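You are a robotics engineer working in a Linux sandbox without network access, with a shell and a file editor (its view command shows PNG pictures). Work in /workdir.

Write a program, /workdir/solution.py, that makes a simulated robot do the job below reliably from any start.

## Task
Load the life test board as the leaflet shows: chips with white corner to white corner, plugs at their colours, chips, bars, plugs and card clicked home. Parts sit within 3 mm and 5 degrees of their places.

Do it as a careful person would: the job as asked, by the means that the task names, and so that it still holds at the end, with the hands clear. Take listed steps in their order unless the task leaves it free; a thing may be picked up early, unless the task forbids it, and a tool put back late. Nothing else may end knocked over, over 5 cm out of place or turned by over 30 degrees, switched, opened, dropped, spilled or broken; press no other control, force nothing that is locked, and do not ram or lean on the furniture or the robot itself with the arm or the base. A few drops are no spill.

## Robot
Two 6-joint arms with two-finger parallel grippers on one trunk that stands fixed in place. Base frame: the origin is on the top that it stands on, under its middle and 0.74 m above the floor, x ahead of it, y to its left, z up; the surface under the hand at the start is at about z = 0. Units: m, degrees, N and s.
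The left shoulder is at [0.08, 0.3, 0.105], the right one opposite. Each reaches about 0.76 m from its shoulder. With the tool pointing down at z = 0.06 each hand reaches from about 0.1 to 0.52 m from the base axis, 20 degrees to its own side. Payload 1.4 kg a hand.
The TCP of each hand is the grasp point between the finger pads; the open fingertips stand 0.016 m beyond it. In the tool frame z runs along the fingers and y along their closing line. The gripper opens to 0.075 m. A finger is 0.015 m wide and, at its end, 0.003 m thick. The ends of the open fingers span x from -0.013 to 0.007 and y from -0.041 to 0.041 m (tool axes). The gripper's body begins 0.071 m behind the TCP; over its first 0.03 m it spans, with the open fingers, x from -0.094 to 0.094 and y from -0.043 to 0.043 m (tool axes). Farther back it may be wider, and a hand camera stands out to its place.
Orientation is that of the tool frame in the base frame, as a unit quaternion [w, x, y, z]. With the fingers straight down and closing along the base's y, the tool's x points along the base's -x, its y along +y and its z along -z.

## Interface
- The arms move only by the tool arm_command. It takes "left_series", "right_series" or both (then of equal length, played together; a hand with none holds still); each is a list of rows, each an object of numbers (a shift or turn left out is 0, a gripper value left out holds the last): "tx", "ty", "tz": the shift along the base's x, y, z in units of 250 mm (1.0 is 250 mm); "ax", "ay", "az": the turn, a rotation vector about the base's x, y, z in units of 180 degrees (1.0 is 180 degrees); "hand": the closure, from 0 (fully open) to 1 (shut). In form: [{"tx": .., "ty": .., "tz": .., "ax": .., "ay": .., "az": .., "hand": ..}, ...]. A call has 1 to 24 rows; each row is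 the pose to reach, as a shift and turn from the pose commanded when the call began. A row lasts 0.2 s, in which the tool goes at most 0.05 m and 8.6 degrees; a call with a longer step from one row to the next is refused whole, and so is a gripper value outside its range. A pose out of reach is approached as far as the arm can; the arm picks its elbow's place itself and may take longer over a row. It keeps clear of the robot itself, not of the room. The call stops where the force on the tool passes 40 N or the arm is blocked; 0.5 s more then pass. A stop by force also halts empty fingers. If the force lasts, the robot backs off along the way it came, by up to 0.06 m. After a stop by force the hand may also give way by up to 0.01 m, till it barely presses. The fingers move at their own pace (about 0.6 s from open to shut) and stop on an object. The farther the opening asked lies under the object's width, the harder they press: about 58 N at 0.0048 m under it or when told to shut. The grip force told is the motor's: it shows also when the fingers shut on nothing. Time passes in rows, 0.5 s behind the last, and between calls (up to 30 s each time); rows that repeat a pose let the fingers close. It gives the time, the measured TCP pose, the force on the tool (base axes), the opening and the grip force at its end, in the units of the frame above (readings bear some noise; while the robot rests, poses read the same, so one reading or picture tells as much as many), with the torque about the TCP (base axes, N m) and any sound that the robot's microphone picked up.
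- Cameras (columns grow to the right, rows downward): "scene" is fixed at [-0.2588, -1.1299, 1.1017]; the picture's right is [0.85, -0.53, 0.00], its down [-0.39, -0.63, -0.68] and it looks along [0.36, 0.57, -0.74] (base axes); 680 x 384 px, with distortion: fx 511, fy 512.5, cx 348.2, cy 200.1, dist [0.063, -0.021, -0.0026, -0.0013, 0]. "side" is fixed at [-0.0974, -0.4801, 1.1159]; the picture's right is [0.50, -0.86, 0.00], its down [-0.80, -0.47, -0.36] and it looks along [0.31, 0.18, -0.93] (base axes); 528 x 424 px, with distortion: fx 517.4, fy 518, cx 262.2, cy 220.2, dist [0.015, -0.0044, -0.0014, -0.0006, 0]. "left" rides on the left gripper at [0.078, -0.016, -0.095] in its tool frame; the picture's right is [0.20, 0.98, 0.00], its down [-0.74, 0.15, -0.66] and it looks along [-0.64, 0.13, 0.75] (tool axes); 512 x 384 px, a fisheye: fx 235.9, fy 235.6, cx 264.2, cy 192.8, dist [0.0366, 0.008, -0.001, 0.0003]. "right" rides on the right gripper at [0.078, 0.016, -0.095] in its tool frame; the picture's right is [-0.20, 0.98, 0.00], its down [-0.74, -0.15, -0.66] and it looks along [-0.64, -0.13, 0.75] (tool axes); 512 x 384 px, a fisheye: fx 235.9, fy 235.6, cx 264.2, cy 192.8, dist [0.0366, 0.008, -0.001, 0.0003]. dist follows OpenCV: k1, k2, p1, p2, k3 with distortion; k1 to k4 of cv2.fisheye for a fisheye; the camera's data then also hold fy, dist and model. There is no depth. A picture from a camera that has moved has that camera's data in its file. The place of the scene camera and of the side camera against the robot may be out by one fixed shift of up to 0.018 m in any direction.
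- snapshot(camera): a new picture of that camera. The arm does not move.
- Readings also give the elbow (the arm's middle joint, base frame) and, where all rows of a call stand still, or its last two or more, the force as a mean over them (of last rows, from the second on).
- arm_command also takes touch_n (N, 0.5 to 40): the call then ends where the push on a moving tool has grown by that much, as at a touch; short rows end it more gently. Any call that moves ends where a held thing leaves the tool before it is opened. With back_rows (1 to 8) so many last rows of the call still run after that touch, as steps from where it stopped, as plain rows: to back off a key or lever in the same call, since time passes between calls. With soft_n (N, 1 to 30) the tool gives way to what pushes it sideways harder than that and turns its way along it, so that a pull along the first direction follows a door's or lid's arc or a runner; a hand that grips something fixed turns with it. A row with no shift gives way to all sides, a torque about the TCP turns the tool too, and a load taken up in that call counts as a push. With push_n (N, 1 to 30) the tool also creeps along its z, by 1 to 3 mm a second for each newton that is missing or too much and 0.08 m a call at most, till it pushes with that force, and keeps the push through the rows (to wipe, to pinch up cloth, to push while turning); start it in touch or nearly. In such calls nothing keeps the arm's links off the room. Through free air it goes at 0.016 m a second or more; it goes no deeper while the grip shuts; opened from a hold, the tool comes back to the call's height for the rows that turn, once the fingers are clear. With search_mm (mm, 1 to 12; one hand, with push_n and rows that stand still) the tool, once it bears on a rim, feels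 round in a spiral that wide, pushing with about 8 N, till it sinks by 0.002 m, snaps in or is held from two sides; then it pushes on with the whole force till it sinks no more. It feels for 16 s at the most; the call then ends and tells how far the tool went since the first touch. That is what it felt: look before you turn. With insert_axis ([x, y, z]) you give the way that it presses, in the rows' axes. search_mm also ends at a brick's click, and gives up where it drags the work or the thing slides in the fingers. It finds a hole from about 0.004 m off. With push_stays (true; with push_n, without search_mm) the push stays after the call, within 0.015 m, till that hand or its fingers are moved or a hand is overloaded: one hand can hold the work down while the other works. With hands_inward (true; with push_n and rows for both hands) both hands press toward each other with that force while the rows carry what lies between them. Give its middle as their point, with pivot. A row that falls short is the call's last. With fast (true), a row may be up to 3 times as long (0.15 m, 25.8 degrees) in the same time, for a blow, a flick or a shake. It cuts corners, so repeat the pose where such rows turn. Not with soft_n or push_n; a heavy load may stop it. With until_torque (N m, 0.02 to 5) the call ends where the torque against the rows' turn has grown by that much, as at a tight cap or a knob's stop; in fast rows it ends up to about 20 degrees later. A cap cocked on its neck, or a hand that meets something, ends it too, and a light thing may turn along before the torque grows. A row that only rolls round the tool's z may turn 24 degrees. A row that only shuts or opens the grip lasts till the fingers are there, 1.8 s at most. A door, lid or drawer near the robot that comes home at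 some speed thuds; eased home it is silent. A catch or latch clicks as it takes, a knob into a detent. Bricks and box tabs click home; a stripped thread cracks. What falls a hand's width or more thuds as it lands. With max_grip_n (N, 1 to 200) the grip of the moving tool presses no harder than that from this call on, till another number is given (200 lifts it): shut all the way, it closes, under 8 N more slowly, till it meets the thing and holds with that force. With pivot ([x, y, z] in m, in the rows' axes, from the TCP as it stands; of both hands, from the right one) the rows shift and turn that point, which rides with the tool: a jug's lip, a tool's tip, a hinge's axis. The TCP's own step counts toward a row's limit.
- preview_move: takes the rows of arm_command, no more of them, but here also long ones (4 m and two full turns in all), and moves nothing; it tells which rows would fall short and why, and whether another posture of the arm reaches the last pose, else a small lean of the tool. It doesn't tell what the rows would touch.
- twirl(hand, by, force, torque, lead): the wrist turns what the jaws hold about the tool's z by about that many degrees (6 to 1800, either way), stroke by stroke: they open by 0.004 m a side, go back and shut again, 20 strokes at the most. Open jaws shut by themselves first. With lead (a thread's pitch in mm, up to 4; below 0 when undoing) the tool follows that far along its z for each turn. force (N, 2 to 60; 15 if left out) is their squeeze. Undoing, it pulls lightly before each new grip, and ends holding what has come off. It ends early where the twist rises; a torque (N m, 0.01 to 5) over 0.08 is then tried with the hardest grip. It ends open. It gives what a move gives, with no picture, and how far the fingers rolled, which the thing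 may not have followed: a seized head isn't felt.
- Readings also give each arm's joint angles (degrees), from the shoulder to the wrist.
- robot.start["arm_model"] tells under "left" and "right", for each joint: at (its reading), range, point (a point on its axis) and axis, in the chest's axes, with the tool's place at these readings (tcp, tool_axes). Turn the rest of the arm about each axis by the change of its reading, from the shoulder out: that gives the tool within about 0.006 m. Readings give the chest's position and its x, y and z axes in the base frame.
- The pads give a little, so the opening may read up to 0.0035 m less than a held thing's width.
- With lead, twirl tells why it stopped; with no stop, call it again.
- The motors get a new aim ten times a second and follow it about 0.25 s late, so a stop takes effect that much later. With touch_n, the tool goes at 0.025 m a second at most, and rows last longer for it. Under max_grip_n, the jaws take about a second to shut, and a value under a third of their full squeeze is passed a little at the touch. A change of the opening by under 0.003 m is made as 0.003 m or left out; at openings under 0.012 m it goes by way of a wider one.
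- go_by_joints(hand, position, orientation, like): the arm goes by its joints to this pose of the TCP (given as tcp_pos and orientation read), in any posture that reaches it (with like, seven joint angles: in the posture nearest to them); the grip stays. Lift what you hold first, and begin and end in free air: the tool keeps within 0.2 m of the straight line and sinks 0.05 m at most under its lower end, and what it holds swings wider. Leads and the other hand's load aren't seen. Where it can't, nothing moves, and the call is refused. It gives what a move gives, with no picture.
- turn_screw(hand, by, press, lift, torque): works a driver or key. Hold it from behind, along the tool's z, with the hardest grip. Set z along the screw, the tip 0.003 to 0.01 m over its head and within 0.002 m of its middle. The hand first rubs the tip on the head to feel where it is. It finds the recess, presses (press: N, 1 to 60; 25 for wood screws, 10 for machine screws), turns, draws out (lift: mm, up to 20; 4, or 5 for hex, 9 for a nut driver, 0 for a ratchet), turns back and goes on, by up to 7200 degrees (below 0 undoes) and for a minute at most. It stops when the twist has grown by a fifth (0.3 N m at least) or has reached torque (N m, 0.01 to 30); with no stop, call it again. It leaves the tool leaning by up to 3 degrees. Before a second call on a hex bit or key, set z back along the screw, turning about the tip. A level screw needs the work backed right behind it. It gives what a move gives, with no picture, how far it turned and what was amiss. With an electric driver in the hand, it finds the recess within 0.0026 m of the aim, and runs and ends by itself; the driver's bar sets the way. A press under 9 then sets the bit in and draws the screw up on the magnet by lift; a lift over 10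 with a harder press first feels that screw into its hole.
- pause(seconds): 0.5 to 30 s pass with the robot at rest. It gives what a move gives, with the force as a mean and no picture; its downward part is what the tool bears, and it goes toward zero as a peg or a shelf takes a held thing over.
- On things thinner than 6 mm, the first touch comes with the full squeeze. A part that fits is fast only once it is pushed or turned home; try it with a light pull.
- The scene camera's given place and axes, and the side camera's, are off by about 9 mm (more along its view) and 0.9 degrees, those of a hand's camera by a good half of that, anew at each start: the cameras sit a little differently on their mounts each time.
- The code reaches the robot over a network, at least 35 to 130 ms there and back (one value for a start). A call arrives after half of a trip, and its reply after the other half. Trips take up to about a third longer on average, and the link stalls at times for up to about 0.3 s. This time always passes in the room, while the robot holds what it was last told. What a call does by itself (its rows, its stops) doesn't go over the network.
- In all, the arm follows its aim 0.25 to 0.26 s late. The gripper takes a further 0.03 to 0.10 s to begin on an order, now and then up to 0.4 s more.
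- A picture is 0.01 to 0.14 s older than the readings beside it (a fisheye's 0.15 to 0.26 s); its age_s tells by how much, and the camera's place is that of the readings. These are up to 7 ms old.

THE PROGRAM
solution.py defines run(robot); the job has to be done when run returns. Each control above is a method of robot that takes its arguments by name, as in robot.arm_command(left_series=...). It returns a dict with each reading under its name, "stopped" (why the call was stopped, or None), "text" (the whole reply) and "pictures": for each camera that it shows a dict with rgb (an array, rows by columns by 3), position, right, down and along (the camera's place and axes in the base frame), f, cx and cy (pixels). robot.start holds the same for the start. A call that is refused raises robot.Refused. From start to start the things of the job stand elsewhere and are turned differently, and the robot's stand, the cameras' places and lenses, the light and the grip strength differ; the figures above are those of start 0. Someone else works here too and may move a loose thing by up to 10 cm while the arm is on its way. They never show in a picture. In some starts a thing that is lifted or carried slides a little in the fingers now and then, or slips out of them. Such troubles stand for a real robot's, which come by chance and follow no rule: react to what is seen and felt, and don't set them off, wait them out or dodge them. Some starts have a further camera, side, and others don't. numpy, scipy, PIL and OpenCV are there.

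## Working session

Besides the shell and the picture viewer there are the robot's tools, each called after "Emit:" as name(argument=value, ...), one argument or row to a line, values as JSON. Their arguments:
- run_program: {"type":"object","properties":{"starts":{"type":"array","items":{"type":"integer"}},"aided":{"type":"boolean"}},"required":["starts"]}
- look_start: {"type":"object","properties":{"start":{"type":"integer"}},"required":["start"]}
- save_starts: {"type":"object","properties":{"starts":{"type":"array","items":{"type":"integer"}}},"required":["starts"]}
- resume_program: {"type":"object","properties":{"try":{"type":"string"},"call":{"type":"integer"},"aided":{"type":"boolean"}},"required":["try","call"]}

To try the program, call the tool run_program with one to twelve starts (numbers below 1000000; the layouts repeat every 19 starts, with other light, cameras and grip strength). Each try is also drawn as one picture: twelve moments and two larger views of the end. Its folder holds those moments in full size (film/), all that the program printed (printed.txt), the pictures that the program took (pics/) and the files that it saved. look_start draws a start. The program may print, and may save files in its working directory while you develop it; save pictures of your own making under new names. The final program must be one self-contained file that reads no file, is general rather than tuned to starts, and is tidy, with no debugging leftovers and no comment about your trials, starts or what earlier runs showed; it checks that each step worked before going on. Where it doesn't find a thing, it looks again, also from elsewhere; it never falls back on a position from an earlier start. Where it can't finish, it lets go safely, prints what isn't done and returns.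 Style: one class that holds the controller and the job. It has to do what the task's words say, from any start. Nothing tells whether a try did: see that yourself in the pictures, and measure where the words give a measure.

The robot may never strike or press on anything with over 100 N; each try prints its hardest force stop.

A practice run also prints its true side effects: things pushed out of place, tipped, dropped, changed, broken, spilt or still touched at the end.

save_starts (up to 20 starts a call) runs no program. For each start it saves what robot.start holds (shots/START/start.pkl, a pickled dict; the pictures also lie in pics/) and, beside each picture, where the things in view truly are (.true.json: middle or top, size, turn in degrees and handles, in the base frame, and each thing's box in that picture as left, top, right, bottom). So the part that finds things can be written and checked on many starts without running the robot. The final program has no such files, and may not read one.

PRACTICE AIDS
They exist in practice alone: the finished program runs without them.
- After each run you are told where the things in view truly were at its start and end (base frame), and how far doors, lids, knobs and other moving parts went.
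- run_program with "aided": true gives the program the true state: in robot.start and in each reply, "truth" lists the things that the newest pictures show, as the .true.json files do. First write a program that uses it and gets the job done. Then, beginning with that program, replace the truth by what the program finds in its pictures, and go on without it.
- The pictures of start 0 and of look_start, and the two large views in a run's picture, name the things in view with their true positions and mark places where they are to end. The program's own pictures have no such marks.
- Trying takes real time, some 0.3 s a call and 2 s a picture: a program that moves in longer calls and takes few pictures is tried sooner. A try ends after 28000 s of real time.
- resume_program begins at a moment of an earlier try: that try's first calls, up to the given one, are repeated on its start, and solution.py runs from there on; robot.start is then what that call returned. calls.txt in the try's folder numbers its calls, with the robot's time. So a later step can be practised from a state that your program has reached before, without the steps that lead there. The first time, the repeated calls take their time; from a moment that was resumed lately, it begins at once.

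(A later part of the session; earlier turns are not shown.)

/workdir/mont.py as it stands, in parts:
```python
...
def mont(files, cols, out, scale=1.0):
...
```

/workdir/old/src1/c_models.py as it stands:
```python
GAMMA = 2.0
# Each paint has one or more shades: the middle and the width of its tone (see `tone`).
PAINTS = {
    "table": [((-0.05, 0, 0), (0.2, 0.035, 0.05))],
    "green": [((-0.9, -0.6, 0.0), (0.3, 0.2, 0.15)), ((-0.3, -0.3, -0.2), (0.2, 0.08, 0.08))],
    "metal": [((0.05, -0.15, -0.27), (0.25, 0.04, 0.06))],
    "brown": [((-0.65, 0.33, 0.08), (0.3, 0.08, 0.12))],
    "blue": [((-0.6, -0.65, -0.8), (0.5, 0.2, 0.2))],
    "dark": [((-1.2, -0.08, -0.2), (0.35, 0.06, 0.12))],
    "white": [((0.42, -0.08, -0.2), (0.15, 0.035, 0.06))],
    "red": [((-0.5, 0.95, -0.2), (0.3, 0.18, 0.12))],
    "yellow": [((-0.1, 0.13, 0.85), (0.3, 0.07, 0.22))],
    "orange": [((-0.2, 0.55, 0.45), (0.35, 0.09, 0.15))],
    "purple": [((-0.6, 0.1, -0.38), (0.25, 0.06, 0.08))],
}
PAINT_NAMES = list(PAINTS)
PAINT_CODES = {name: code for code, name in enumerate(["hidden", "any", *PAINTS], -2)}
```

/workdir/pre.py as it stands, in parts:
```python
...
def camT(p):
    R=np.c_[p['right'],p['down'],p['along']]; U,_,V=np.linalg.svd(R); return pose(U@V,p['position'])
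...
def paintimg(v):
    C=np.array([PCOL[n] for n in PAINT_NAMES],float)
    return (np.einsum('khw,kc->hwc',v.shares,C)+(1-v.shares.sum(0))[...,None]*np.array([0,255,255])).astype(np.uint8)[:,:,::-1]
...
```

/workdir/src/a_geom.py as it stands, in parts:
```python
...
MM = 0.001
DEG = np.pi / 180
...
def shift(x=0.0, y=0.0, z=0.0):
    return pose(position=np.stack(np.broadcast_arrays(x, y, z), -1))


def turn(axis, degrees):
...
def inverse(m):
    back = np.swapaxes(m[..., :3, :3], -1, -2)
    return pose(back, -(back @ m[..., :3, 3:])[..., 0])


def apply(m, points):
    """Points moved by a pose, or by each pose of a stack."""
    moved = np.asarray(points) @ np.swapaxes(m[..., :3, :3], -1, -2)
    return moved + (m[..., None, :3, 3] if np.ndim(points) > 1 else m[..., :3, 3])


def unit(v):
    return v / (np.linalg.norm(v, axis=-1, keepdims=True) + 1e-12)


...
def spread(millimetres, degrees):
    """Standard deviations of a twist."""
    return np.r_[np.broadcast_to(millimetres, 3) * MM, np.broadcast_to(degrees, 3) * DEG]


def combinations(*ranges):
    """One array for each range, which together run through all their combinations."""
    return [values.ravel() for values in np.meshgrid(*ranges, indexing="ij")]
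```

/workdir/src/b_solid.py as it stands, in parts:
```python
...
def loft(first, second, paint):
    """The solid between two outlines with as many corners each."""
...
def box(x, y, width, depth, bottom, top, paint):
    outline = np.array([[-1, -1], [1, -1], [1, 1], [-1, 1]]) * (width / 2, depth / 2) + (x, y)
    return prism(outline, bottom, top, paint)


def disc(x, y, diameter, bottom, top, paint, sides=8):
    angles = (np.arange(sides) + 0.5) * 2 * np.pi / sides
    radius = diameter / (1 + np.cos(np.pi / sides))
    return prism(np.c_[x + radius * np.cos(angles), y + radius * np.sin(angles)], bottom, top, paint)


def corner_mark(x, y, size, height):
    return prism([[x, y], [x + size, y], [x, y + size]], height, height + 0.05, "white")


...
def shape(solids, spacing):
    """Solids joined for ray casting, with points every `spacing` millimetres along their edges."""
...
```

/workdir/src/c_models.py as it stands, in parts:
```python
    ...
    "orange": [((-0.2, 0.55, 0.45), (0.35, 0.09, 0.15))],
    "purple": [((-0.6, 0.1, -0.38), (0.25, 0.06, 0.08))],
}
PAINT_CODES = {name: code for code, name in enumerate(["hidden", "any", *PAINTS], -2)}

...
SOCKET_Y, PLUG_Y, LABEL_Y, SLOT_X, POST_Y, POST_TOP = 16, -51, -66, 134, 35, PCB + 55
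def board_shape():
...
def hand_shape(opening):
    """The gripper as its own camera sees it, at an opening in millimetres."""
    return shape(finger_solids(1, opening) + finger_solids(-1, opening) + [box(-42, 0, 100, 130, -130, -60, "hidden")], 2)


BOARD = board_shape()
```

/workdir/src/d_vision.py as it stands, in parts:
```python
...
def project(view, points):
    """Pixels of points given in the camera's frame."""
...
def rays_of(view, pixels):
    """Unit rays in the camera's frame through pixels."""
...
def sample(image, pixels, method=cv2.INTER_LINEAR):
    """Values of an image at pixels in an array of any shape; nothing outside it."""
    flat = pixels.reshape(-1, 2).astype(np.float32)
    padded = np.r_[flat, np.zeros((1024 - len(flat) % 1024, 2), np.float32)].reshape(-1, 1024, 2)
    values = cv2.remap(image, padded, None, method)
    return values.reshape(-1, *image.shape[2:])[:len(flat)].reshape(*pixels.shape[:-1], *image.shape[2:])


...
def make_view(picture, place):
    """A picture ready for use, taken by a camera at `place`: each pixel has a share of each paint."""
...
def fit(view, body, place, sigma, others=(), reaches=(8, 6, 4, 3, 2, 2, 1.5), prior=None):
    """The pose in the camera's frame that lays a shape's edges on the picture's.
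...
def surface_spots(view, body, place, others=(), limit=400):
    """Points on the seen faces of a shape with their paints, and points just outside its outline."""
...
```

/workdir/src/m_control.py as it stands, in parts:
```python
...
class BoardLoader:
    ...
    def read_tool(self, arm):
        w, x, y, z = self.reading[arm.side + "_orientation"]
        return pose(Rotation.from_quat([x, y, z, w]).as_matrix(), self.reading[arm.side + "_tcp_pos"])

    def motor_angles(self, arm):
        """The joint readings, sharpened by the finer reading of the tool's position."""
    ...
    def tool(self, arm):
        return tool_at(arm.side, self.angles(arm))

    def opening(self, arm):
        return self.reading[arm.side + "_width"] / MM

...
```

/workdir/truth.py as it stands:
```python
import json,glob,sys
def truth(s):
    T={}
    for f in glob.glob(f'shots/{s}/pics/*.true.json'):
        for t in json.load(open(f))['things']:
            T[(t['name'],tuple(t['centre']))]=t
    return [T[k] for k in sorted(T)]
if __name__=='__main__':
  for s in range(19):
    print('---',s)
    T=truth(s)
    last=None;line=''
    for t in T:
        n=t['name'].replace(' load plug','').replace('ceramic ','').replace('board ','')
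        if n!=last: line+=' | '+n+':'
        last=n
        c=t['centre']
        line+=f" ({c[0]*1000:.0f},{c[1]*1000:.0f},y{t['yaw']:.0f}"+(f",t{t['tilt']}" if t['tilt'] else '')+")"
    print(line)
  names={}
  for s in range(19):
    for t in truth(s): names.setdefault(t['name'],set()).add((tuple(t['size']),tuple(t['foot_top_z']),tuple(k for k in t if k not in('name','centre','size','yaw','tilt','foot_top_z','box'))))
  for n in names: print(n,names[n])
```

```bash
cd /workdir && cat dev/models.py dev/show.py dev/e7.py mont.py dev/crop.py; cat shots/0/pics/000_scene.true.json | head -c 3000; ls runs; ls shots/0 shots/0/pics
```

```text
BP=dict(pw=310,pd=156,pz=8,bw=300,bd=146,bz=10,pitch=80,sy=15,so=50,si=34,sz=20,sf=14,tri=10,tx=33,ts=15,
        gy=-50,gow=27,god=15,giw=21,gid=9,gz=18,ly=-65,lw=30,ld=8,cx=134,cy=15,cow=14,cod=80,ciw=3,cid=61,cz=22,py=35,ph=65,pdia=4,sx=0,p0=0)
BP.update(pw=316,pd=158,bw=306,bd=148,sy=16,so=52,si=35,sz=18.5,tx=34,ts=16,gy=-51,gow=28,god=16,ly=-66,cx=134,cy=16,cz=20)
def board_shape(P):
    P=Record(**P)
    S=[box(0,0,P.pw,P.pd,P.p0,P.pz,'metal'),box(0,0,P.bw,P.bd,P.pz,P.bz,'green')]
    for k,c in zip((-1,0,1),('red','yellow','white')):
        x=k*P.pitch+P.sx
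        S+=walls(x,P.sy,(P.so,P.so),(P.si,P.si),P.bz,P.sz,'brown')+[box(x,P.sy,P.si,P.si,P.bz,P.sf,'brown')]
        S+=[corner_mark(x-P.so/2,P.sy-P.so/2,P.tri,P.sz),corner_mark(x-P.tx,P.sy-P.tx,P.ts,P.bz)]
        S+=walls(x,P.gy,(P.gow,P.god),(P.giw,P.gid),P.bz,P.gz,'dark')
        S+=[box(x,P.ly,P.lw,P.ld,P.bz,P.bz+.05,c)]
        S+=[disc(x,P.sy+s*P.py,P.pdia+.5,P.bz,P.ph,'hidden') for s in(-1,1)]
    S+=walls(P.cx,P.cy,(P.cow,P.cod),(P.ciw,P.cid),P.bz,P.cz,'blue')
    return shape(S,3)

BP.update(pw=318,pd=158,pz=8,bw=308,bd=148,sy=16,so=51.6,si=35.2,sz=19,sf=14.5,tri=9.7,tx=34,ts=15,gy=-51,gow=27.6,god=15.8,giw=21.2,gid=9.2,gz=18,ly=-66,cx=134,cy=16,cow=13.6,cod=79.6,ciw=3.2,cid=61.2,cz=20)
CH=dict(w=40,pin=34,z0=5,z1=8,lid=24,z2=9,tri=10,t0=20)
def chip_shape(P):
    P=Record(**P)
    return shape([box(0,0,P.pin,P.pin,0,P.z0,'hidden'),box(0,0,P.w,P.w,P.z0,P.z1,'purple'),box(0,0,P.lid,P.lid,P.z1,P.z2,'yellow'),corner_mark(-P.t0,-P.t0,P.tri,P.z1)],1.5)
HS=dict(w=44,l=86,zb=4,fl=52,ft=2,fx=21,z=26,hy=35,hd=6)
def sink_shape(P):
    P=Record(**P)
    return shape([box(0,0,P.w,P.l,0,P.zb,'blue')]+[box(x,0,P.ft,P.fl,P.zb,P.z,'blue') for x in np.linspace(-P.fx,P.fx,8)]+[disc(0,s*P.hy,P.hd,P.zb,P.zb+.05,'any',12) for s in(-1,1)],2)
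BA=dict(w=16,l=86,z0=0,z=11,hy=35,hd=6)
def bar_shape(P):
    P=Record(**P)
    return shape([box(0,0,P.w,P.l,P.z0,P.z,'orange')]+[disc(0,s*P.hy,P.hd,P.z,P.z+.05,'any',12) for s in(-1,1)],1.5)
PG=dict(w=26,d=14,z=28,z0=8,nw=20,nd=8,n0=0)
def plug_shape(P,c='red'):
    P=Record(**P)
    return shape([box(0,0,P.nw,P.nd,P.n0,P.z0,'dark'),box(0,0,P.w,P.d,P.z0,P.z,c)],1)
CA=dict(t=2,w=60,pz=46,hw=12,hl=44,h0=44,z=56,ct=7,cl=40,c0=16,c1=34,bw=30,bl=80,bz=10)
def card_shape(P):
    P=Record(**P)
    return shape([box(0,0,P.t,P.w,0,P.pz,'green'),box(0,0,P.hw,P.hl,P.h0,P.z,'white'),box(0,0,P.ct,P.cl,P.c0,P.c1,'dark')],1.5)
import sys,pickle,cv2,numpy as np
sys.path.insert(0,'/workdir')
from mont import mont
L=pickle.load(open(sys.argv[1],'rb'))
if isinstance(L,tuple): L=L[0]+[dict(pic=p,tag=k) for k,p in L[1]['pictures'].items()]
cols=int(sys.argv[2]);sc=float(sys.argv[3])
idx=[int(a) for a in sys.argv[4:]] or range(len(L))
ims=[]
for i in idx:
    im=L[i]['pic']['rgb'][:,:,::-1].copy(); cv2.putText(im,str(i)+L[i].get('tag',''),(3,20),0,.6,(255,255,255),2); ims.append(im)
mont(ims,cols,'/workdir/tmp/a.png',sc)
import pickle
def run(robot):
    J=BoardLoader(robot);log=[]
    def snap(a):
        J.reading=robot.pause(seconds=.5)
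        r=robot.snapshot(camera=a.side)
        log.append(dict(cam=a.side,pic=r['pictures'][a.side],truth=r.get('truth'),r={k:v for k,v in J.reading.items() if k not in('pictures','text','truth')}))
    def post(a,sw,r=.19,z=.16,pitch=0,roll=0):
        return angles_for(a.side,hand_pose(np.r_[SHOULDERS[a.side][:2]+r*np.array([np.cos(sw*DEG),np.sin(sw*DEG)]),z],sw+roll,pitch))[0]
    for a in J.arms:
        J.reset_aim(a)
        J.send(a,[post(a,a.aim[0])])
    for a in J.arms:
        s=1 if a.side=='left' else -1
        for sw in(-100,-68,-36,-4,28,60,92):
            J.send(a,[post(a,s*sw,r=.16 if sw<-90 else .19)]);snap(a)
    for c in('scene','side'):
        if c in robot.start['pictures']:
            r=robot.snapshot(camera=c);log.append(dict(cam=c,pic=r['pictures'][c],truth=r.get('truth')))
    pickle.dump((log,{k:v for k,v in robot.start.items()}),open('log.pkl','wb'))
import sys, numpy as np, cv2
def mont(files, cols, out, scale=1.0):
    ims=[cv2.imread(f) if isinstance(f,str) else f for f in files]
    ims=[cv2.resize(i,None,fx=scale,fy=scale,interpolation=cv2.INTER_CUBIC if scale>1 else cv2.INTER_AREA) for i in ims]
    h=max(i.shape[0] for i in ims); w=max(i.shape[1] for i in ims)
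    rows=(len(ims)+cols-1)//cols
    M=np.zeros((rows*h,cols*w,3),np.uint8)
    for k,i in enumerate(ims):
        M[(k//cols)*h:(k//cols)*h+i.shape[0],(k%cols)*w:(k%cols)*w+i.shape[1]]=i
    cv2.imwrite(out,M)
if __name__=='__main__':
    mont(sys.argv[4:],int(sys.argv[2]),sys.argv[1],float(sys.argv[3]))
import sys,pickle,cv2,numpy as np
sys.path.insert(0,'/workdir')
from mont import mont
# usage: log cols scale  i,u,v,w,h[,rot] ...
L=pickle.load(open(sys.argv[1],'rb'))
cols=int(sys.argv[2]);sc=float(sys.argv[3])
ims=[]
for a in sys.argv[4:]:
    a=[int(x) for x in a.split(',')];i,u,v,w,h=a[:5]
    im=L[i]['pic']['rgb'][:,:,::-1][max(0,v-h//2):v+h//2,max(0,u-w//2):u+w//2]
    im=(255*(im/255.)**0.75).astype(np.uint8)
    if len(a)>5: im=im[::-1,::-1]
    ims.append(np.ascontiguousarray(im))
mont(ims,cols,'/workdir/tmp/a.png',sc)
{"time_s": 0.0, "things": [{"name": "heat sink", "centre": [0.345, 0.092, 0.013], "size": [0.044, 0.086, 0.026], "yaw": -12.0, "tilt": 0, "foot_top_z": [0.0, 0.026]}, {"name": "heat sink", "centre": [0.1, 0.072, 0.013], "size": [0.044, 0.086, 0.026], "yaw": 66.0, "tilt": 0, "foot_top_z": [0.0, 0.026], "box": [237, 132, 264, 149]}, {"name": "heat sink", "centre": [0.438, -0.177, 0.013], "size": [0.044, 0.086, 0.026], "yaw": 173.0, "tilt": 0, "foot_top_z": [0.0, 0.026], "box": [371, 139, 397, 163]}, {"name": "ceramic chip", "centre": [0.219, 0.037, 0.017], "size": [0.04, 0.04, 0.009], "yaw": -92.0, "tilt": 0, "foot_top_z": [0.012, 0.021], "box": [281, 127, 298, 139]}, {"name": "clamp bar", "centre": [0.289, -0.646, 0.006], "size": [0.016, 0.086, 0.011], "yaw": -89.0, "tilt": 0, "foot_top_z": [0.0, 0.011], "box": [424, 271, 455, 293]}, {"name": "red load plug", "centre": [0.17, -0.757, 0.007], "size": [0.026, 0.014, 0.028], "yaw": 131.0, "tilt": 90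, "foot_top_z": [0.0, 0.014], "box": [422, 332, 435, 348]}, {"name": "ceramic chip", "centre": [0.216, -0.038, 0.017], "size": [0.04, 0.04, 0.009], "yaw": -92.0, "tilt": 0, "foot_top_z": [0.012, 0.021], "box": [291, 140, 303, 153]}, {"name": "clamp bar", "centre": [0.275, -0.682, 0.006], "size": [0.016, 0.086, 0.011], "yaw": -90.0, "tilt": 0, "foot_top_z": [0.0, 0.011], "box": [428, 284, 461, 307]}, {"name": "yellow load plug", "centre": [0.121, -0.496, 0.007], "size": [0.026, 0.014, 0.028], "yaw": -147.0, "tilt": 90, "foot_top_z": [0.0, 0.014], "box": [343, 261, 356, 274]}, {"name": "ceramic chip", "centre": [0.213, -0.113, 0.017], "size": [0.04, 0.04, 0.009], "yaw": -92.0, "tilt": 0, "foot_top_z": [0.012, 0.021]}, {"name": "clamp bar", "centre": [0.248, -0.774, 0.006], "size": [0.016, 0.086, 0.011], "yaw": -112.0, "tilt": 0, "foot_top_z": [0.0, 0.011], "box": [441, 323, 480, 338]}, {"name": "white load plug", "centre": [0.091, -0.583, 0.007], "size": [0.026, 0.014, 0.028], "yaw": 52.0, "tilt": 90, "foot_top_z": [0.0, 0.014], "box": [352, 293, 365, 306]}, {"name": "pattern card", "centre": [0.318, -0.57, 0.032], "size": [0.012, 0.06, 0.056], "yaw": -85.0, "tilt": 3, "foot_top_z": [0.004, 0.06], "box": [422, 238, 442, 259]}, {"name": "board leaflet", "centre": [0.56, -0.46, 0.133], "size": [0.42, 0.193, 0.265], "yaw": -82.0, "tilt": 0, "foot_top_z": [0.0, 0.265], "box": [400, 75, 582, 258]}, {"name": "card block", "centre": [0.318, -0.569, 0.007], "size": [0.03, 0.08, 0.014], "yaw": -85.0, "tilt": 0, "foot_top_z": [0.0, 0.014], "box": [414, 245, 446, 267]}, {"name": "chip stand", "centre": [0.216, -0.038, 0.006], "size": [0.21, 0.044, 0.012], "yaw": -92.0, "tilt": 0, "foot_top_z": [0.0, 0.012], "box": [279, 133, 301, 159]}]}002_start6
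003_start12
004_start12
005_start12
005_start31
005_start50
006_start12
007_start12
008_start12
008_start31
009_start19
009_start20
009_start21
009_start22
009_start23
009_start24
009_start25
009_start26
009_start27
009_start28
shots/0:
pics
start.pkl

shots/0/pics:
000_left.json
000_left.png
000_left.true.json
000_right.json
000_right.png
000_right.true.json
000_scene.json
000_scene.png
000_scene.true.json
000_side.json
000_side.png
000_side.true.json
```

View /workdir/start0/pics/000_scene.png

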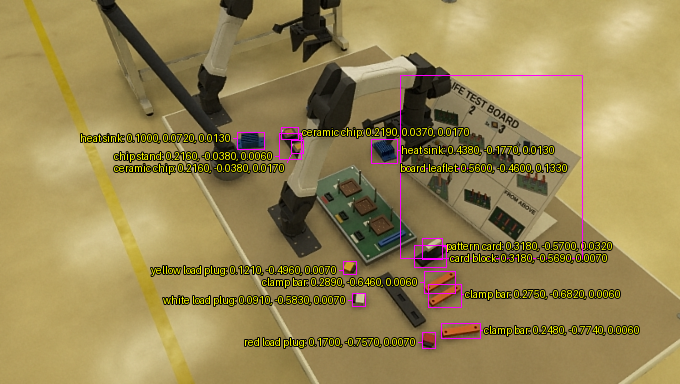

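View /workdir/start0/pics/000_side.png

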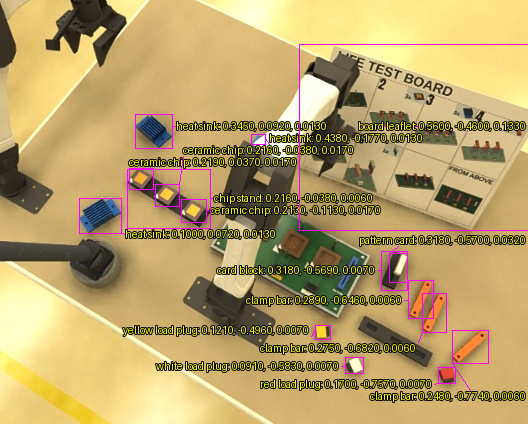

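```bash
cd /workdir && sed -i 's/PAINT_NAMES/PAINTS/' pre.py && cat > tmp/t1.py <<'E'
exec(open("pre.py").read())
from truth import truth
S=pickle.load(open('shots/0/start.pkl','rb'))
V={c:make_view(S['pictures'][c],camT(S['pictures'][c])) for c in('scene','side')}
def plane(v,a,b):
    r=rays_of(v,np.array([a,b],float))@v.place[:3,:3].T
    n=unit(np.cross(r[0],r[1]));return n,n@v.place[:3,3]
n1,d1=plane(V['scene'],(222,157),(102,12));n2,d2=plane(V['side'],(80,256),(0,250))
for z in(0.05,.1,.2,.3,.5):
    print(z,np.linalg.solve(np.array([n1,n2,[0,0,1]]),[d1,d2,z]))
ims=[]
for s in (0,5,11,13):
    S=pickle.load(open(f'shots/{s}/start.pkl','rb'))
    t=[t for t in truth(s) if 'leaf' in t['name']][0]
    P=shift(*t['centre'][:2])@turn('z',t['yaw'])
    v=make_view(S['pictures']['scene'],camT(S['pictures']['scene']))
    im=cv2.resize(v.rgb[:,:,::-1].astype(np.uint8),None,fx=2,fy=2,interpolation=cv2.INTER_CUBIC)
    for pts in ([(-210,-96,0),(210,-96,0),(210,96,0),(-210,96,0)],[(-210,-96,0),(210,-96,0),(210,39,265),(-210,39,265)]):
        u=project(v,apply(inverse(v.place)@P,np.array(pts)*MM))*2+.5
        cv2.polylines(im,[u.astype(np.int32)],True,(255,0,255),1)
    c=u.mean(0).astype(int); x0=max(0,c[0]-250);y0=max(0,c[1]-220)
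    ims.append(im[y0:y0+440,x0:x0+500])
mont(ims,2,'tmp/a.png')
E
python tmp/t1.py
```

```text
0.05 [ 0.025 -0.039  0.05 ]
0.1 [ 0.008 -0.036  0.1  ]
0.2 [-0.027 -0.029  0.2  ]
0.3 [-0.062 -0.022  0.3  ]
0.5 [-0.131 -0.009  0.5  ]Traceback (most recent call last):
  File "/workdir/tmp/t1.py", line 14, in <module>
    t=[t for t in truth(s) if 'leaf' in t['name']][0]
      ~~~~~~~~~~~~~~~~~~~~~~~~~~~~~~~~~~~~~~~~~~~~^^^
IndexError: list index out of range
```

View /workdir/tmp/a.png

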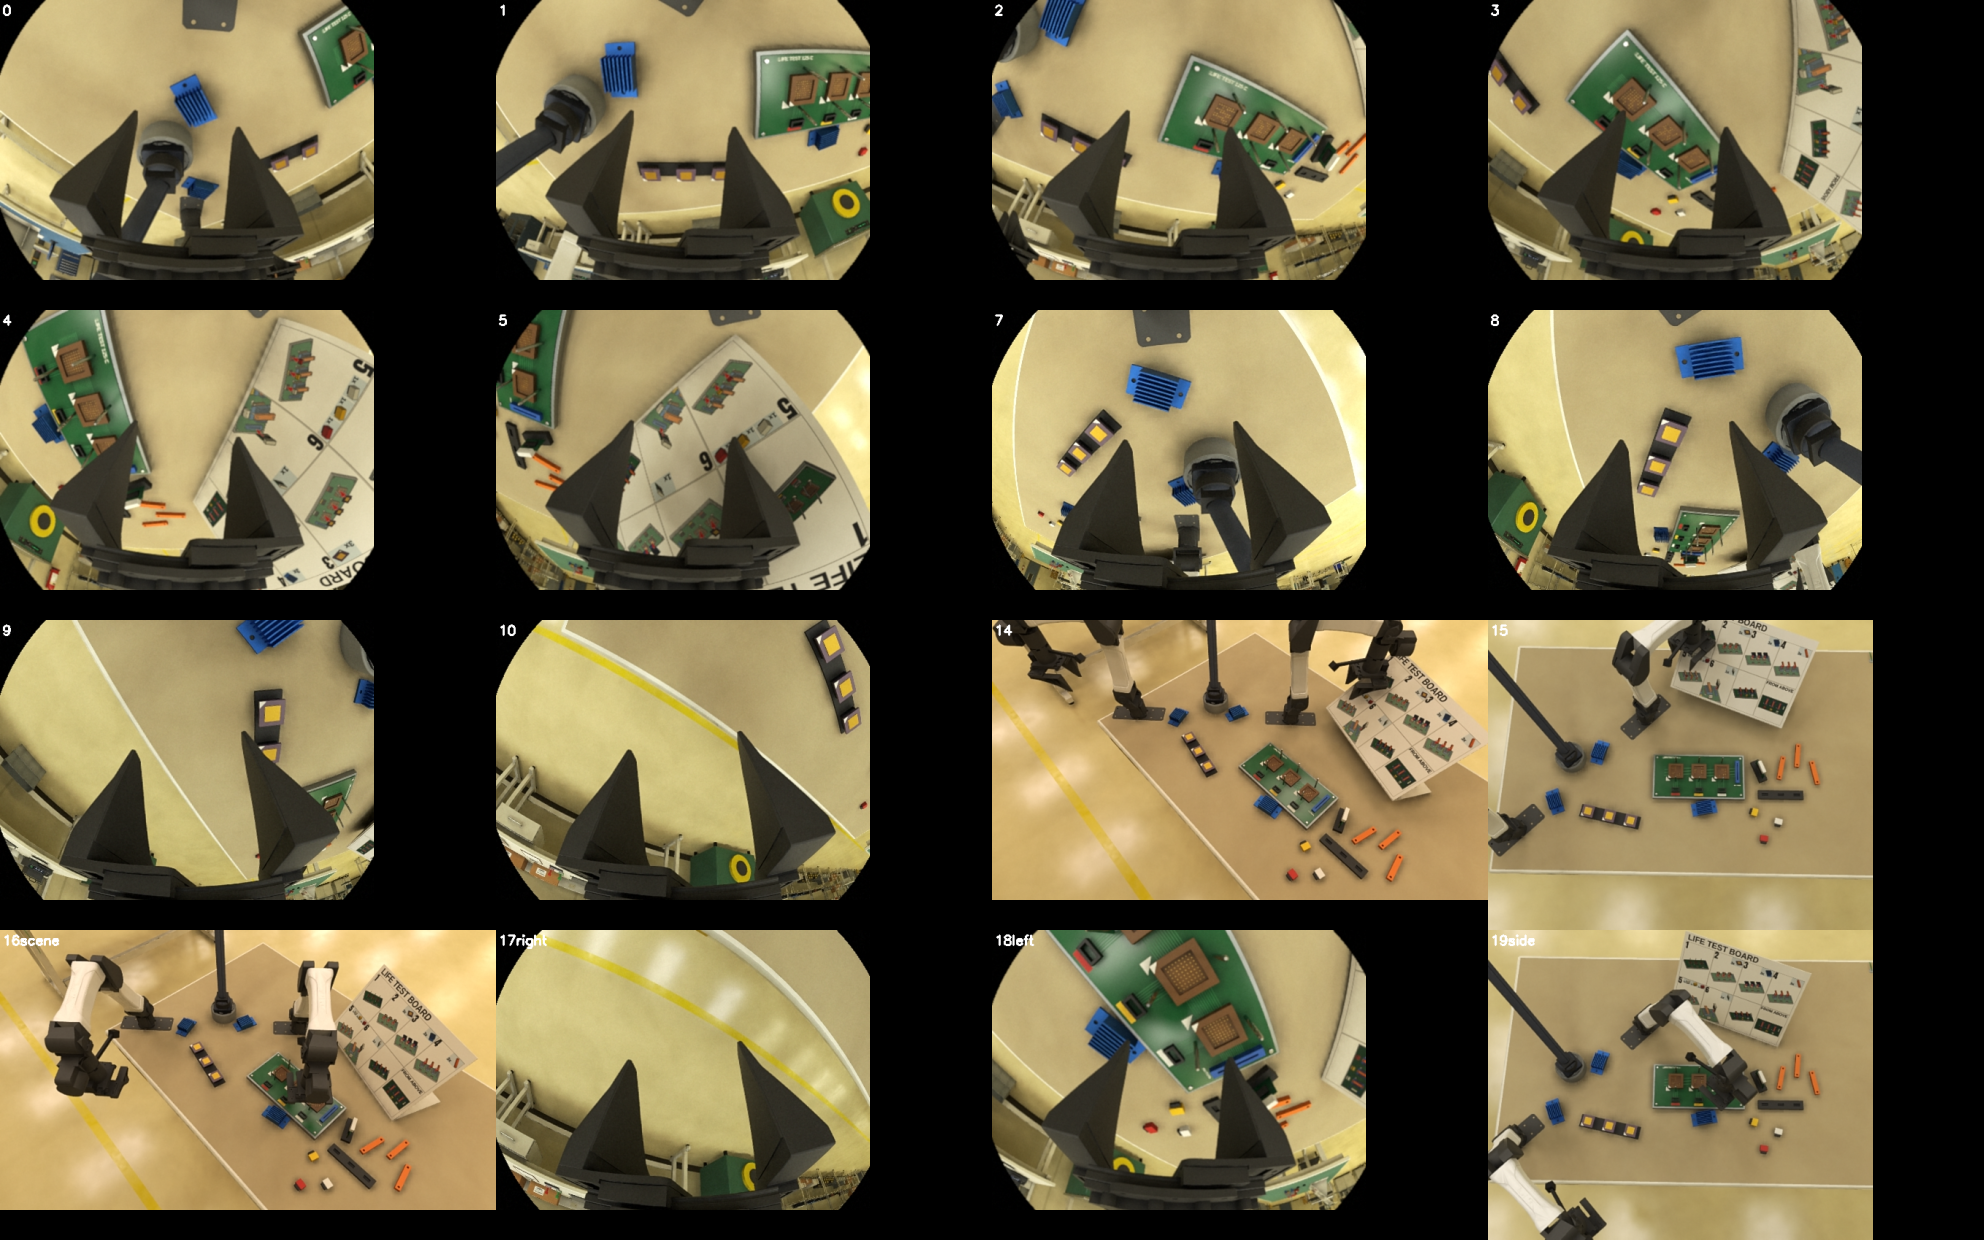

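```bash
cd /workdir && cat > tmp/t1.py <<'E'
exec(open("pre.py").read())
from truth import truth
ims=[]
for s in range(19):
    t=[t for t in truth(s) if 'leaf' in t['name']]
    print(s,[(x['centre'][:2],x['yaw']) for x in t],len(truth(s)),end='; ')
    if not t or s not in(0,5,12,15): continue
    t=t[0]
    S=pickle.load(open(f'shots/{s}/start.pkl','rb'))
    P=shift(*t['centre'][:2])@turn('z',t['yaw'])
    v=make_view(S['pictures']['scene'],camT(S['pictures']['scene']))
    im=cv2.resize(v.rgb[:,:,::-1].astype(np.uint8),None,fx=2,fy=2,interpolation=cv2.INTER_CUBIC)
    for pts in ([(-210,-96,0),(210,-96,0),(210,96,0),(-210,96,0)],[(-210,-96,0),(210,-96,0),(210,39,265),(-210,39,265)]):
        u=project(v,apply(inverse(v.place)@P,np.array(pts)*MM))*2+.5
        cv2.polylines(im,[u.astype(np.int32)],True,(255,0,255),1)
    c=u.mean(0).astype(int); x0=max(0,c[0]-250);y0=max(0,c[1]-220)
    ims.append(im[y0:y0+440,x0:x0+500])
mont(ims,2,'tmp/a.png')
E
python tmp/t1.py
```

```text
0 [([0.56, -0.46], -82.0)] 16; 1 [([0.571, -0.291], -95.0)] 16; 2 [([0.554, -0.431], -84.0)] 16; 3 [([0.566, -0.328], -78.0)] 16; 4 [([0.539, -0.235], -111.0)] 16; 5 [] 16; 6 [([0.559, 0.037], -89.0)] 16; 7 [([0.562, -0.448], -83.0)] 16; 8 [([0.575, -0.273], -77.0)] 16; 9 [([0.575, -0.408], -93.0)] 16; 10 [([0.563, -0.221], -93.0)] 16; 11 [([0.525, 0.198], -80.0)] 16; 12 [] 16; 13 [] 16; 14 [([0.508, 0.107], -83.0)] 16; 15 [([0.509, 0.078], -77.0)] 16; 16 [([0.524, -0.461], -96.0)] 16; 17 [([0.564, -0.472], -103.0)] 16; 18 [([0.559, -0.383], -93.0)] 16; 
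```

View /workdir/tmp/a.png

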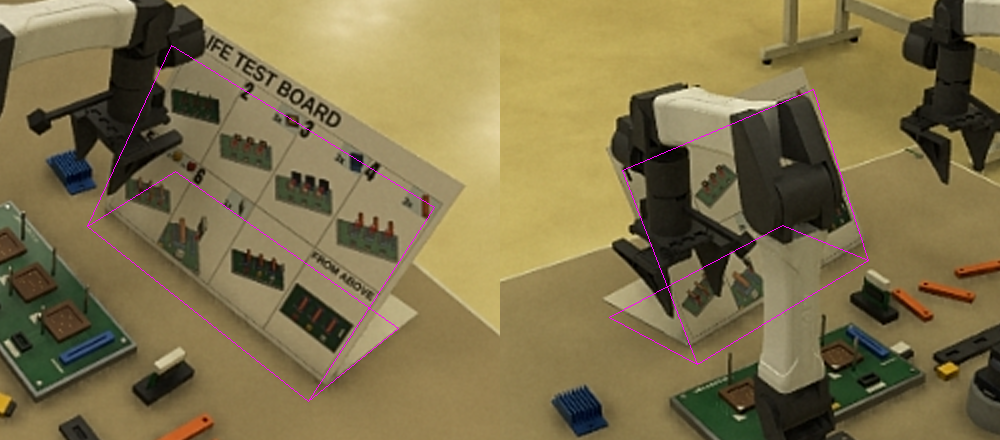

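```bash
cd /workdir && python - <<'E'
s=open('src/c_models.py').read()
s=s.replace('''    "purple": [((-0.6, 0.1, -0.38), (0.25, 0.06, 0.08))],
''','''    "purple": [((-0.6, 0.1, -0.38), (0.25, 0.06, 0.08))],
    "paper": [((0.0, -0.06, -0.13), (0.22, 0.03, 0.05))],
''')
s=s.replace('''BOARD = board_shape()
''','''def part_kind(name, paint, solids, rests, hold, axes, spacing=1.5):
    """A kind of part: the paint it is known by, the ways it rests, and the box and the axes to grip it by."""
    body = shape(solids, spacing)
    twins = turn("z", [0] if name == "chip" else [0, 180])
    return Record(name=name, paint=paint, shape=body, rests=rests, hold=hold, axes=axes, twins=twins)


def resting(lift, axis="x", degrees=0, middle=0):
    """A part's pose on a flat top: turned about a point `middle` over its foot, which comes to lie at `lift`."""
    return shift(z=lift * MM) @ turn(axis, degrees) @ shift(z=-middle * MM)


def post_holes(diameter, height):
    return [disc(0, y, diameter, height, height + 0.05, "any", 12) for y in (-POST_Y, POST_Y)]


def plug_kind(colour):
    return part_kind(colour + " plug", colour, [box(0, 0, 20, 8, 0, 8, "dark"), box(0, 0, 26, 14, 8, 28, colour)],
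                     [resting(7, "x", 90, 18), resting(0), resting(4)], (0, 0, 26, 14, 8, 28), "xy", 1)


BOARD = board_shape()
LEAFLET = shape([loft(*([(x, y + dy, z) for x, dy in ((-210, 0), (210, 0), (210, 3), (-210, 3))]
                        for y, z in ((-96, 0), (93, 265))), "paper")], 6)
CHIP = part_kind("chip", "yellow", [box(0, 0, 34, 34, 0, 4.5, "hidden"), box(0, 0, 40, 40, 4.5, 8, "purple"),
                                    box(0, 0, 24, 24, 8, 9, "yellow"), corner_mark(-20, -20, 10.3, 8)],
                 [resting(12), resting(0)], (0, 0, 40, 40, 4.5, 8), "xy")
SINK = part_kind("heat sink", "blue", [box(0, 0, 44, 86, 0, 5, "blue"), *post_holes(6.8, 5),
                                       *(box(x, 0, 2, 52, 5, 26, "blue") for x in range(-21, 22, 6))],
                 [resting(0)], (0, 0, 44, 52, 0, 26), "x", 2)
BAR = part_kind("clamp bar", "orange", [box(0, 0, 16, 86, 0, 11, "orange"), *post_holes(6.6, 11)],
                [resting(0)], (0, 0, 16, 86, 0, 11), "x")
PLUGS = [plug_kind(colour) for colour in ("white", "yellow", "red")]
CARD = part_kind("pattern card", "white", [box(0, 0, 2, 60, 0, 42, "green"), box(0, 0, 12, 44, 42, 56, "white"),
                                           box(0, 0, 6, 40, 18, 34, "dark")], [resting(4)], (0, 0, 12, 44, 42, 56), "x")
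KINDS = [CHIP, SINK, BAR, *PLUGS, CARD]
''')
open('src/c_models.py','w').write(s)
E
cat > tmp/t2.py <<'E'
exec(open("pre.py").read())
def big_spots(body,eye,n):
    v=Record(focal=np.array([500.,500]),centre=np.zeros(2),dist=np.zeros(5),fisheye=False)
    return surface_spots(v,body,inverse(eye),limit=n)
sp=big_spots(BOARD,shift(z=2)@turn('x',180),150)
print(len(sp.points),np.bincount(sp.paints),len(sp.outside))
t=time.time()
L,S=pickle.load(open('runs/009_start19/log.pkl','rb'))
v=make_view(L[9]['pic'],camT(L[9]['pic']));print(time.time()-t)
print(L[9]['pic'].keys(),S.keys())
E
python tmp/t2.py
```

```text
190 [  0 129  28  25   0   6   2] 132
0.12151265144348145
dict_keys(['position', 'right', 'down', 'along', 'f', 'cx', 'cy', 'fy', 'dist', 'model', 'age_s', 'rgb']) dict_keys(['stopped', 'text', 't', 'left_tcp_pos', 'left_orientation', 'left_wrist_force', 'left_ft_torque', 'left_width', 'left_finger_force', 'left_joint angles', 'left_elbow', 'right_tcp_pos', 'right_orientation', 'right_wrist_force', 'right_ft_torque', 'right_width', 'right_finger_force', 'right_joint angles', 'right_elbow', 'chest position', 'chest axes', 'pictures', 'arm_model'])
```

```bash
cd /workdir && git init -q 2>/dev/null; mv src/e_arm.py src/f_arm.py; cat > src/e_search.py <<'E'
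# ---------------------------------------------------------------- finding things

def outline_mask(view, scene, margin=0):
    """The pixels that shapes cover. `scene` lists (shape, pose in the camera's frame)."""
    mask = np.zeros(view.usable.shape, np.uint8)
    for body, place in scene:
        for solid in body.solids:
            pixels = np.clip(project(view, apply(place, solid.rim)), -2000, 2000)
            cv2.fillConvexPoly(mask, cv2.convexHull(pixels.round().astype(np.int32)), 1)
    return cv2.dilate(mask, np.ones((2 * margin + 1,) * 2, np.uint8)) > 0


def ground_points(view, pixels, height):
    """Where the rays through pixels meet a level."""
    rays = rays_of(view, pixels) @ view.place[:3, :3].T
    return view.place[:3, 3] + rays * (height - view.place[2, 3]) / np.minimum(rays[..., 2:], -1e-3)


def paint_evidence(view, spots, places):
    """For poses in the camera's frame: up to 1 if the picture shows the paints there, below 0 if it doesn't."""
    if len(spots.paints) < 5 or len(spots.outside) < 5:
        return np.zeros(places.shape[:-2])
    counts = np.bincount(spots.paints)
    score = 0
    for paint in np.flatnonzero(counts):
        pixels = project(view, apply(places, spots.points[spots.paints == paint]))
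        evidence = (view.shares[paint] - 0.5 * view.shares[PAINT_CODES["table"]]) * view.open
        score = score + sample(evidence, pixels).mean(-1) * np.sqrt(counts[paint]) / np.sqrt(counts).sum()
    beyond = sample(view.shares[counts.argmax()] * view.open, project(view, apply(places, spots.outside)))
    return score - beyond.mean(-1)


def find_large(views, body, eye):
    """The place on the table where several pictures together show a large shape, as seen from `eye` in its frame."""
    lens = Record(focal=np.ones(2) * 500, centre=np.zeros(2), dist=np.zeros(5), fisheye=False)
    x, y, yaw = combinations(np.arange(-0.15, 0.8, 0.04), np.arange(-0.8, 0.8, 0.04), np.arange(0, 360, 15))
    places = shift(x, y) @ turn("z", yaw)
    for spots, keep, step in ((40, 30, 1), (150, 8, 0.3), (400, 1, 0)):
        spots = surface_spots(lens, body, inverse(eye), limit=spots)
        scores = sum(paint_evidence(view, spots, (inverse(view.place) @ places).astype(np.float32)) for view in views)
        best = np.argsort(-scores)[:keep]
        x, y, yaw = step * np.array(combinations(*[np.linspace(-1, 1, 5)] * 3))
        places = (places[best, None] @ shift(0.025 * x, 0.025 * y) @ turn("z", 8 * yaw)).reshape(-1, 4, 4)
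    return places[0], scores[best[0]]


def blobs(view, kind):
    """Where patches of a kind's paint lie that have about its size and are seen whole."""
    mask = ((view.shares[PAINT_CODES[kind.paint]] > 0.4) & (view.open > 0)).astype(np.uint8)
    count, labels, stats, middles = cv2.connectedComponentsWithStats(cv2.morphologyEx(mask, cv2.MORPH_CLOSE, None))
    painted = np.vstack([solid.corners for solid in kind.shape.solids if solid.paint == kind.paint])
    sizes = np.sort(np.ptp(painted, axis=0))
    height = np.mean([apply(rest, painted.mean(0))[2] for rest in kind.rests])
    for index in range(1, count):
        spot = ground_points(view, middles[index], height)
        distance = np.linalg.norm(spot - view.place[:3, 3])
        area = stats[index, cv2.CC_STAT_AREA] * (distance / view.focal[0]) ** 2
        if stats[index, cv2.CC_STAT_AREA] > 12 and 0.2 < area / sizes[1:].prod() < 2.5:
            yield Record(pixel=middles[index], middle=painted.mean(0), spot=spot, distance=distance)


def find_part(view, kind, blob, rests):
    """The best pose of a resting part on a patch of its paint, in the base frame, and how well it fits."""
    x, y = blob.distance * 0.03 * np.array(combinations(*[np.linspace(-1, 1, 5)] * 2))
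    back, guesses = inverse(view.place), []
    for rest, yaw in product(rests, range(0, 360, 18)):
        if yaw < 180 or abs(rest[2, 2]) < 0.9 or len(kind.twins) == 1:
            middle = apply(turn("z", yaw) @ rest, blob.middle)
            place = shift(*ground_points(view, blob.pixel, middle[2]) - middle) @ turn("z", yaw) @ rest
            places = shift(x, y) @ place
            scores = paint_evidence(view, surface_spots(view, kind.shape, back @ place, view.blockers, 150), back @ places)
            guesses.append((scores.max(), places[scores.argmax()]))
    guesses.sort(key=lambda guess: -guess[0])
    fits = [fit_resting(view, kind, place) for score, place in guesses[:5] if score > max(0.2, 0.8 * guesses[0][0])]
    return max(fits, key=lambda found: found.score, default=None)


def fit_resting(view, kind, place, reaches=(5, 4, 3, 2, 2, 1.5)):
    """Refines the pose of a part that rests on a level top."""
    upright = np.abs(place[2, :3]) > 0.7
    back = inverse(view.place)
    found = fit(view, kind.shape, back @ place, spread(np.where(upright, 1, 8), np.where(upright, 12, 1)), (), reaches)
    spots = surface_spots(view, kind.shape, found.place, view.blockers, 600)
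    found.paints = float(paint_evidence(view, spots, found.place))
    found.score, found.place, found.kind = (2 * found.paints + found.matched) / 3, view.place @ found.place, kind
    return found


E
cat > dev/off.py <<'E'
exec(open("/workdir/pre.py").read())
from truth import truth
class Fake:
    def __init__(s,start): s.start=start
NOM={}
def mounts(J,S):
    for a in J.arms:
        p=S['pictures'][a.side]
        nominal=inverse(J.read_tool(a))@camT(p)
        v=make_view(p,camT(p))
        r=fit(v,hand_shape(75),inverse(nominal),spread(5,.5),reaches=(20,15,10,8,6,4,3,3,2,2,1.5))
        a.mount=inverse(r.place); a.q=r.matched
def hview(J,a,pic):
    v=make_view(pic,J.tool(a)@a.mount)
    v.blockers=[(hand_shape(round(J.opening(a))),inverse(a.mount))]
    v.open=v.usable*~outline_mask(v,v.blockers,2); v.arm=a; v.motors=J.motor_angles(a)
    return v
def fview(pic):
    v=make_view(pic,camT(pic)); v.open=v.usable; v.arm=None; return v
def startviews(J,S):
    J.reading=S
    return [hview(J,a,S['pictures'][a.side]) for a in J.arms]+[fview(S['pictures'][c]) for c in('scene','side') if c in S['pictures']]
def load(n):
    L,S=pickle.load(open(f'runs/009_start{n}/log.pkl','rb'))
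    J=BoardLoader(Fake(S)); mounts(J,S)
    V=[]
    for e in L[:14]:
        J.reading=e['r'];V.append(hview(J,J.arms[e['cam']=='right'],e['pic']))
    return J,S,V+startviews(J,S)
def yawof(p): return np.arctan2(p[1,0],p[0,0])/DEG
EYE_B=shift(z=2)@turn('x',180); EYE_L=shift(0,-1.2,1.5)@turn('x',-140)
E
cat > tmp/t3.py <<'E'
exec(open("dev/off.py").read())
for s in range(19):
    S=pickle.load(open(f'shots/{s}/start.pkl','rb'));J=BoardLoader(Fake(S));mounts(J,S)
    V=startviews(J,S);t0=time.time()
    p,sc=find_large(V,LEAFLET,EYE_L);t1=time.time()
    b,sb=find_large(V,BOARD,EYE_B)
    t=[(x['centre'][:2],x['yaw']) for x in truth(s) if 'leaf' in x['name']]
    print(s,len(V),t,p[:2,3],round(yawof(p)),round(sc,2),'| board',b[:2,3],round(yawof(b)),round(sb,2),round(t1-t0,1),[round(a.q,2) for a in J.arms])
E
python tmp/t3.py
```

```text
0 4 [([0.56, -0.46], -82.0)] [ 0.561 -0.465] -84 1.01 | board [ 0.255 -0.353] -95 0.5 1.1 [np.float64(0.98), np.float64(0.94)]
1 4 [([0.571, -0.291], -95.0)] [ 0.566 -0.287] -94 0.71 | board [ 0.241 -0.345] -90 0.6 1.1 [np.float64(0.93), np.float64(0.89)]
2 4 [([0.554, -0.431], -84.0)] [ 0.561 -0.436] -88 0.87 | board [ 0.25  -0.347] -90 0.6 1.1 [np.float64(0.99), np.float64(0.97)]
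3 4 [([0.566, -0.328], -78.0)] [ 0.549 -0.352] 100 0.85 | board [ 0.234 -0.356] -89 1.13 1.2 [np.float64(0.96), np.float64(0.92)]
4 4 [([0.539, -0.235], -111.0)] [ 0.537 -0.22 ] -110 0.68 | board [ 0.234 -0.349] -88 1.08 1.0 [np.float64(0.99), np.float64(0.87)]
5 4 [] [0.245 0.567] -159 0.66 | board [0.359 0.276] 43 0.91 1.0 [np.float64(0.94), np.float64(0.95)]
6 4 [([0.559, 0.037], -89.0)] [0.565 0.028] -87 0.97 | board [ 0.239 -0.031] -91 0.7 1.0 [np.float64(0.93), np.float64(0.98)]
7 4 [([0.562, -0.448], -83.0)] [ 0.571 -0.451] -83 0.81 | board [ 0.257 -0.337] -88 0.49 1.0 [np.float64(0.96), np.float64(0.96)]
8 4 [([0.575, -0.273], -77.0)] [ 0.582 -0.26 ] -77 0.65 | board [ 0.243 -0.335] -90 0.97 1.0 [np.float64(0.99), np.float64(0.95)]
9 4 [([0.575, -0.408], -93.0)] [ 0.558 -0.415] 84 0.9 | board [ 0.243 -0.331] -89 0.91 1.2 [np.float64(0.97), np.float64(0.98)]
10 4 [([0.563, -0.221], -93.0)] [ 0.558 -0.221] -92 0.77 | board [ 0.245 -0.204] -90 1.04 1.0 [np.float64(0.96), np.float64(0.9)]
11 4 [([0.525, 0.198], -80.0)] [0.536 0.2  ] -77 0.82 | board [0.188 0.191] -90 0.84 1.0 [np.float64(0.96), np.float64(0.99)]
12 4 [] [0.501 0.048] 91 1.03 | board [ 0.241 -0.045] -90 0.83 1.0 [np.float64(0.94), np.float64(0.96)]
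13 4 [] [ 0.532 -0.059] 104 0.7 | board [ 0.223 -0.189] -90 0.67 0.9 [np.float64(0.95), np.float64(0.94)]
14 4 [([0.508, 0.107], -83.0)] [0.542 0.141] -84 0.76 | board [0.196 0.205] -87 0.74 1.0 [np.float64(0.94), np.float64(0.97)]
15 4 [([0.509, 0.078], -77.0)] [0.5   0.043] -44 0.74 | board [0.203 0.204] -90 0.87 0.9 [np.float64(0.97), np.float64(0.97)]
16 4 [([0.524, -0.461], -96.0)] [ 0.51  -0.459] 81 0.91 | board [ 0.238 -0.335] -89 0.91 1.0 [np.float64(0.99), np.float64(0.94)]
17 4 [([0.564, -0.472], -103.0)] [ 0.565 -0.482] -102 1.07 | board [ 0.25  -0.356] -90 1.07 1.0 [np.float64(0.97), np.float64(0.98)]
18 4 [([0.559, -0.383], -93.0)] [ 0.524 -0.373] 81 0.6 | board [ 0.225 -0.34 ] -89 0.92 1.1 [np.float64(0.97), np.float64(0.96)]
```

```bash
cd /workdir && python - <<'E'
s=open('src/e_search.py').read()
a=s.index('def find_large'); b=s.index('def blobs')
s=s[:a]+'''def find_large(views, body, slope, facing=None):
    """Where on the table pictures show a large flat shape whose face has that slope, and how clearly."""
    lens = Record(focal=np.ones(2) * 500, centre=np.zeros(2), dist=np.zeros(5), fisheye=False)
    eye = shift(*body.middle) @ turn("x", slope + 180) @ shift(z=-2)
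    x, y, yaw = combinations(np.arange(-0.15, 0.8, 0.04), np.arange(-0.8, 0.8, 0.04), np.arange(0, 360, 15))
    places = shift(x, y) @ turn("z", yaw)
    if facing is not None:
        places = places[unit(apply(inverse(places), facing))[:, 1] < -0.6]
    for count, keep, step in ((40, 30, 1), (150, 8, 0.3), (400, 1, 0)):
        spots = surface_spots(lens, body, inverse(eye), limit=count)
        scores = sum(paint_evidence(view, spots, (inverse(view.place) @ places).astype(np.float32)) for view in views)
        best = np.argsort(-scores)[:keep]
        x, y, yaw = step * np.array(combinations(*[np.linspace(-1, 1, 5)] * 3))
        places = (places[best, None] @ shift(0.025 * x, 0.025 * y) @ turn("z", 8 * yaw)).reshape(-1, 4, 4)
    return places[0], scores[best[0]]


'''+s[b:]
open('src/e_search.py','w').write(s)
E
cat > tmp/t3.py <<'E'
exec(open("dev/off.py").read())
for s in range(19):
    S=pickle.load(open(f'shots/{s}/start.pkl','rb'));J=BoardLoader(Fake(S));mounts(J,S)
    V=startviews(J,S);t0=time.time()
    b,sb=find_large(V,BOARD,0)
    p,sc=find_large(V,LEAFLET,54.5,b[:3,3]);t1=time.time()
    t=[(x['centre'][:2],x['yaw']) for x in truth(s) if 'leaf' in x['name']]
    print(s,(1000*(p[:2,3]-t[0][0])).round() if t else p[:2,3],round(yawof(p)-(t[0][1] if t else 0)),round(sc,2),'| board',b[:2,3],round(yawof(b)),round(sb,2))
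E
python tmp/t3.py
```

```text
0 [-3. -3.] -1 1.06 | board [ 0.251 -0.353] -95 0.51
1 [-10.   7.] 3 0.76 | board [ 0.241 -0.345] -90 0.61
2 [  4. -31.] -3 0.83 | board [ 0.25  -0.347] -89 0.61
3 [-11. -12.] 2 0.88 | board [ 0.234 -0.356] -89 1.14
4 [-11.  10.] 0 0.81 | board [ 0.235 -0.349] -89 1.09
5 [0.232 0.589] 23 0.77 | board [0.359 0.276] 43 0.91
6 [-6. -6.] -2 0.98 | board [ 0.239 -0.031] -91 0.71
7 [  8. -19.] 0 0.85 | board [ 0.253 -0.34 ] -86 0.48
8 [-5. 12.] -1 0.76 | board [ 0.241 -0.335] -90 0.98
9 [ -1. -11.] 2 0.81 | board [ 0.243 -0.331] -89 0.9
10 [-4. -4.] -3 0.82 | board [ 0.245 -0.204] -90 1.06
11 [ 14. -11.] 0 0.69 | board [0.188 0.191] -90 0.84
12 [0.523 0.053] -89 1.01 | board [ 0.241 -0.045] -90 0.83
13 [ 0.538 -0.077] -92 0.77 | board [ 0.223 -0.189] -90 0.68
14 [28. 29.] -1 0.52 | board [0.196 0.205] -87 0.74
15 [-5. -8.] -1 0.77 | board [0.203 0.204] -90 0.87
16 [-12.   5.] -3 0.92 | board [ 0.238 -0.335] -89 0.92
17 [ -2. -12.] -1 1.13 | board [ 0.25  -0.356] -90 1.07
18 [-18.   8.] 0 0.74 | board [ 0.228 -0.34 ] -90 0.92
```

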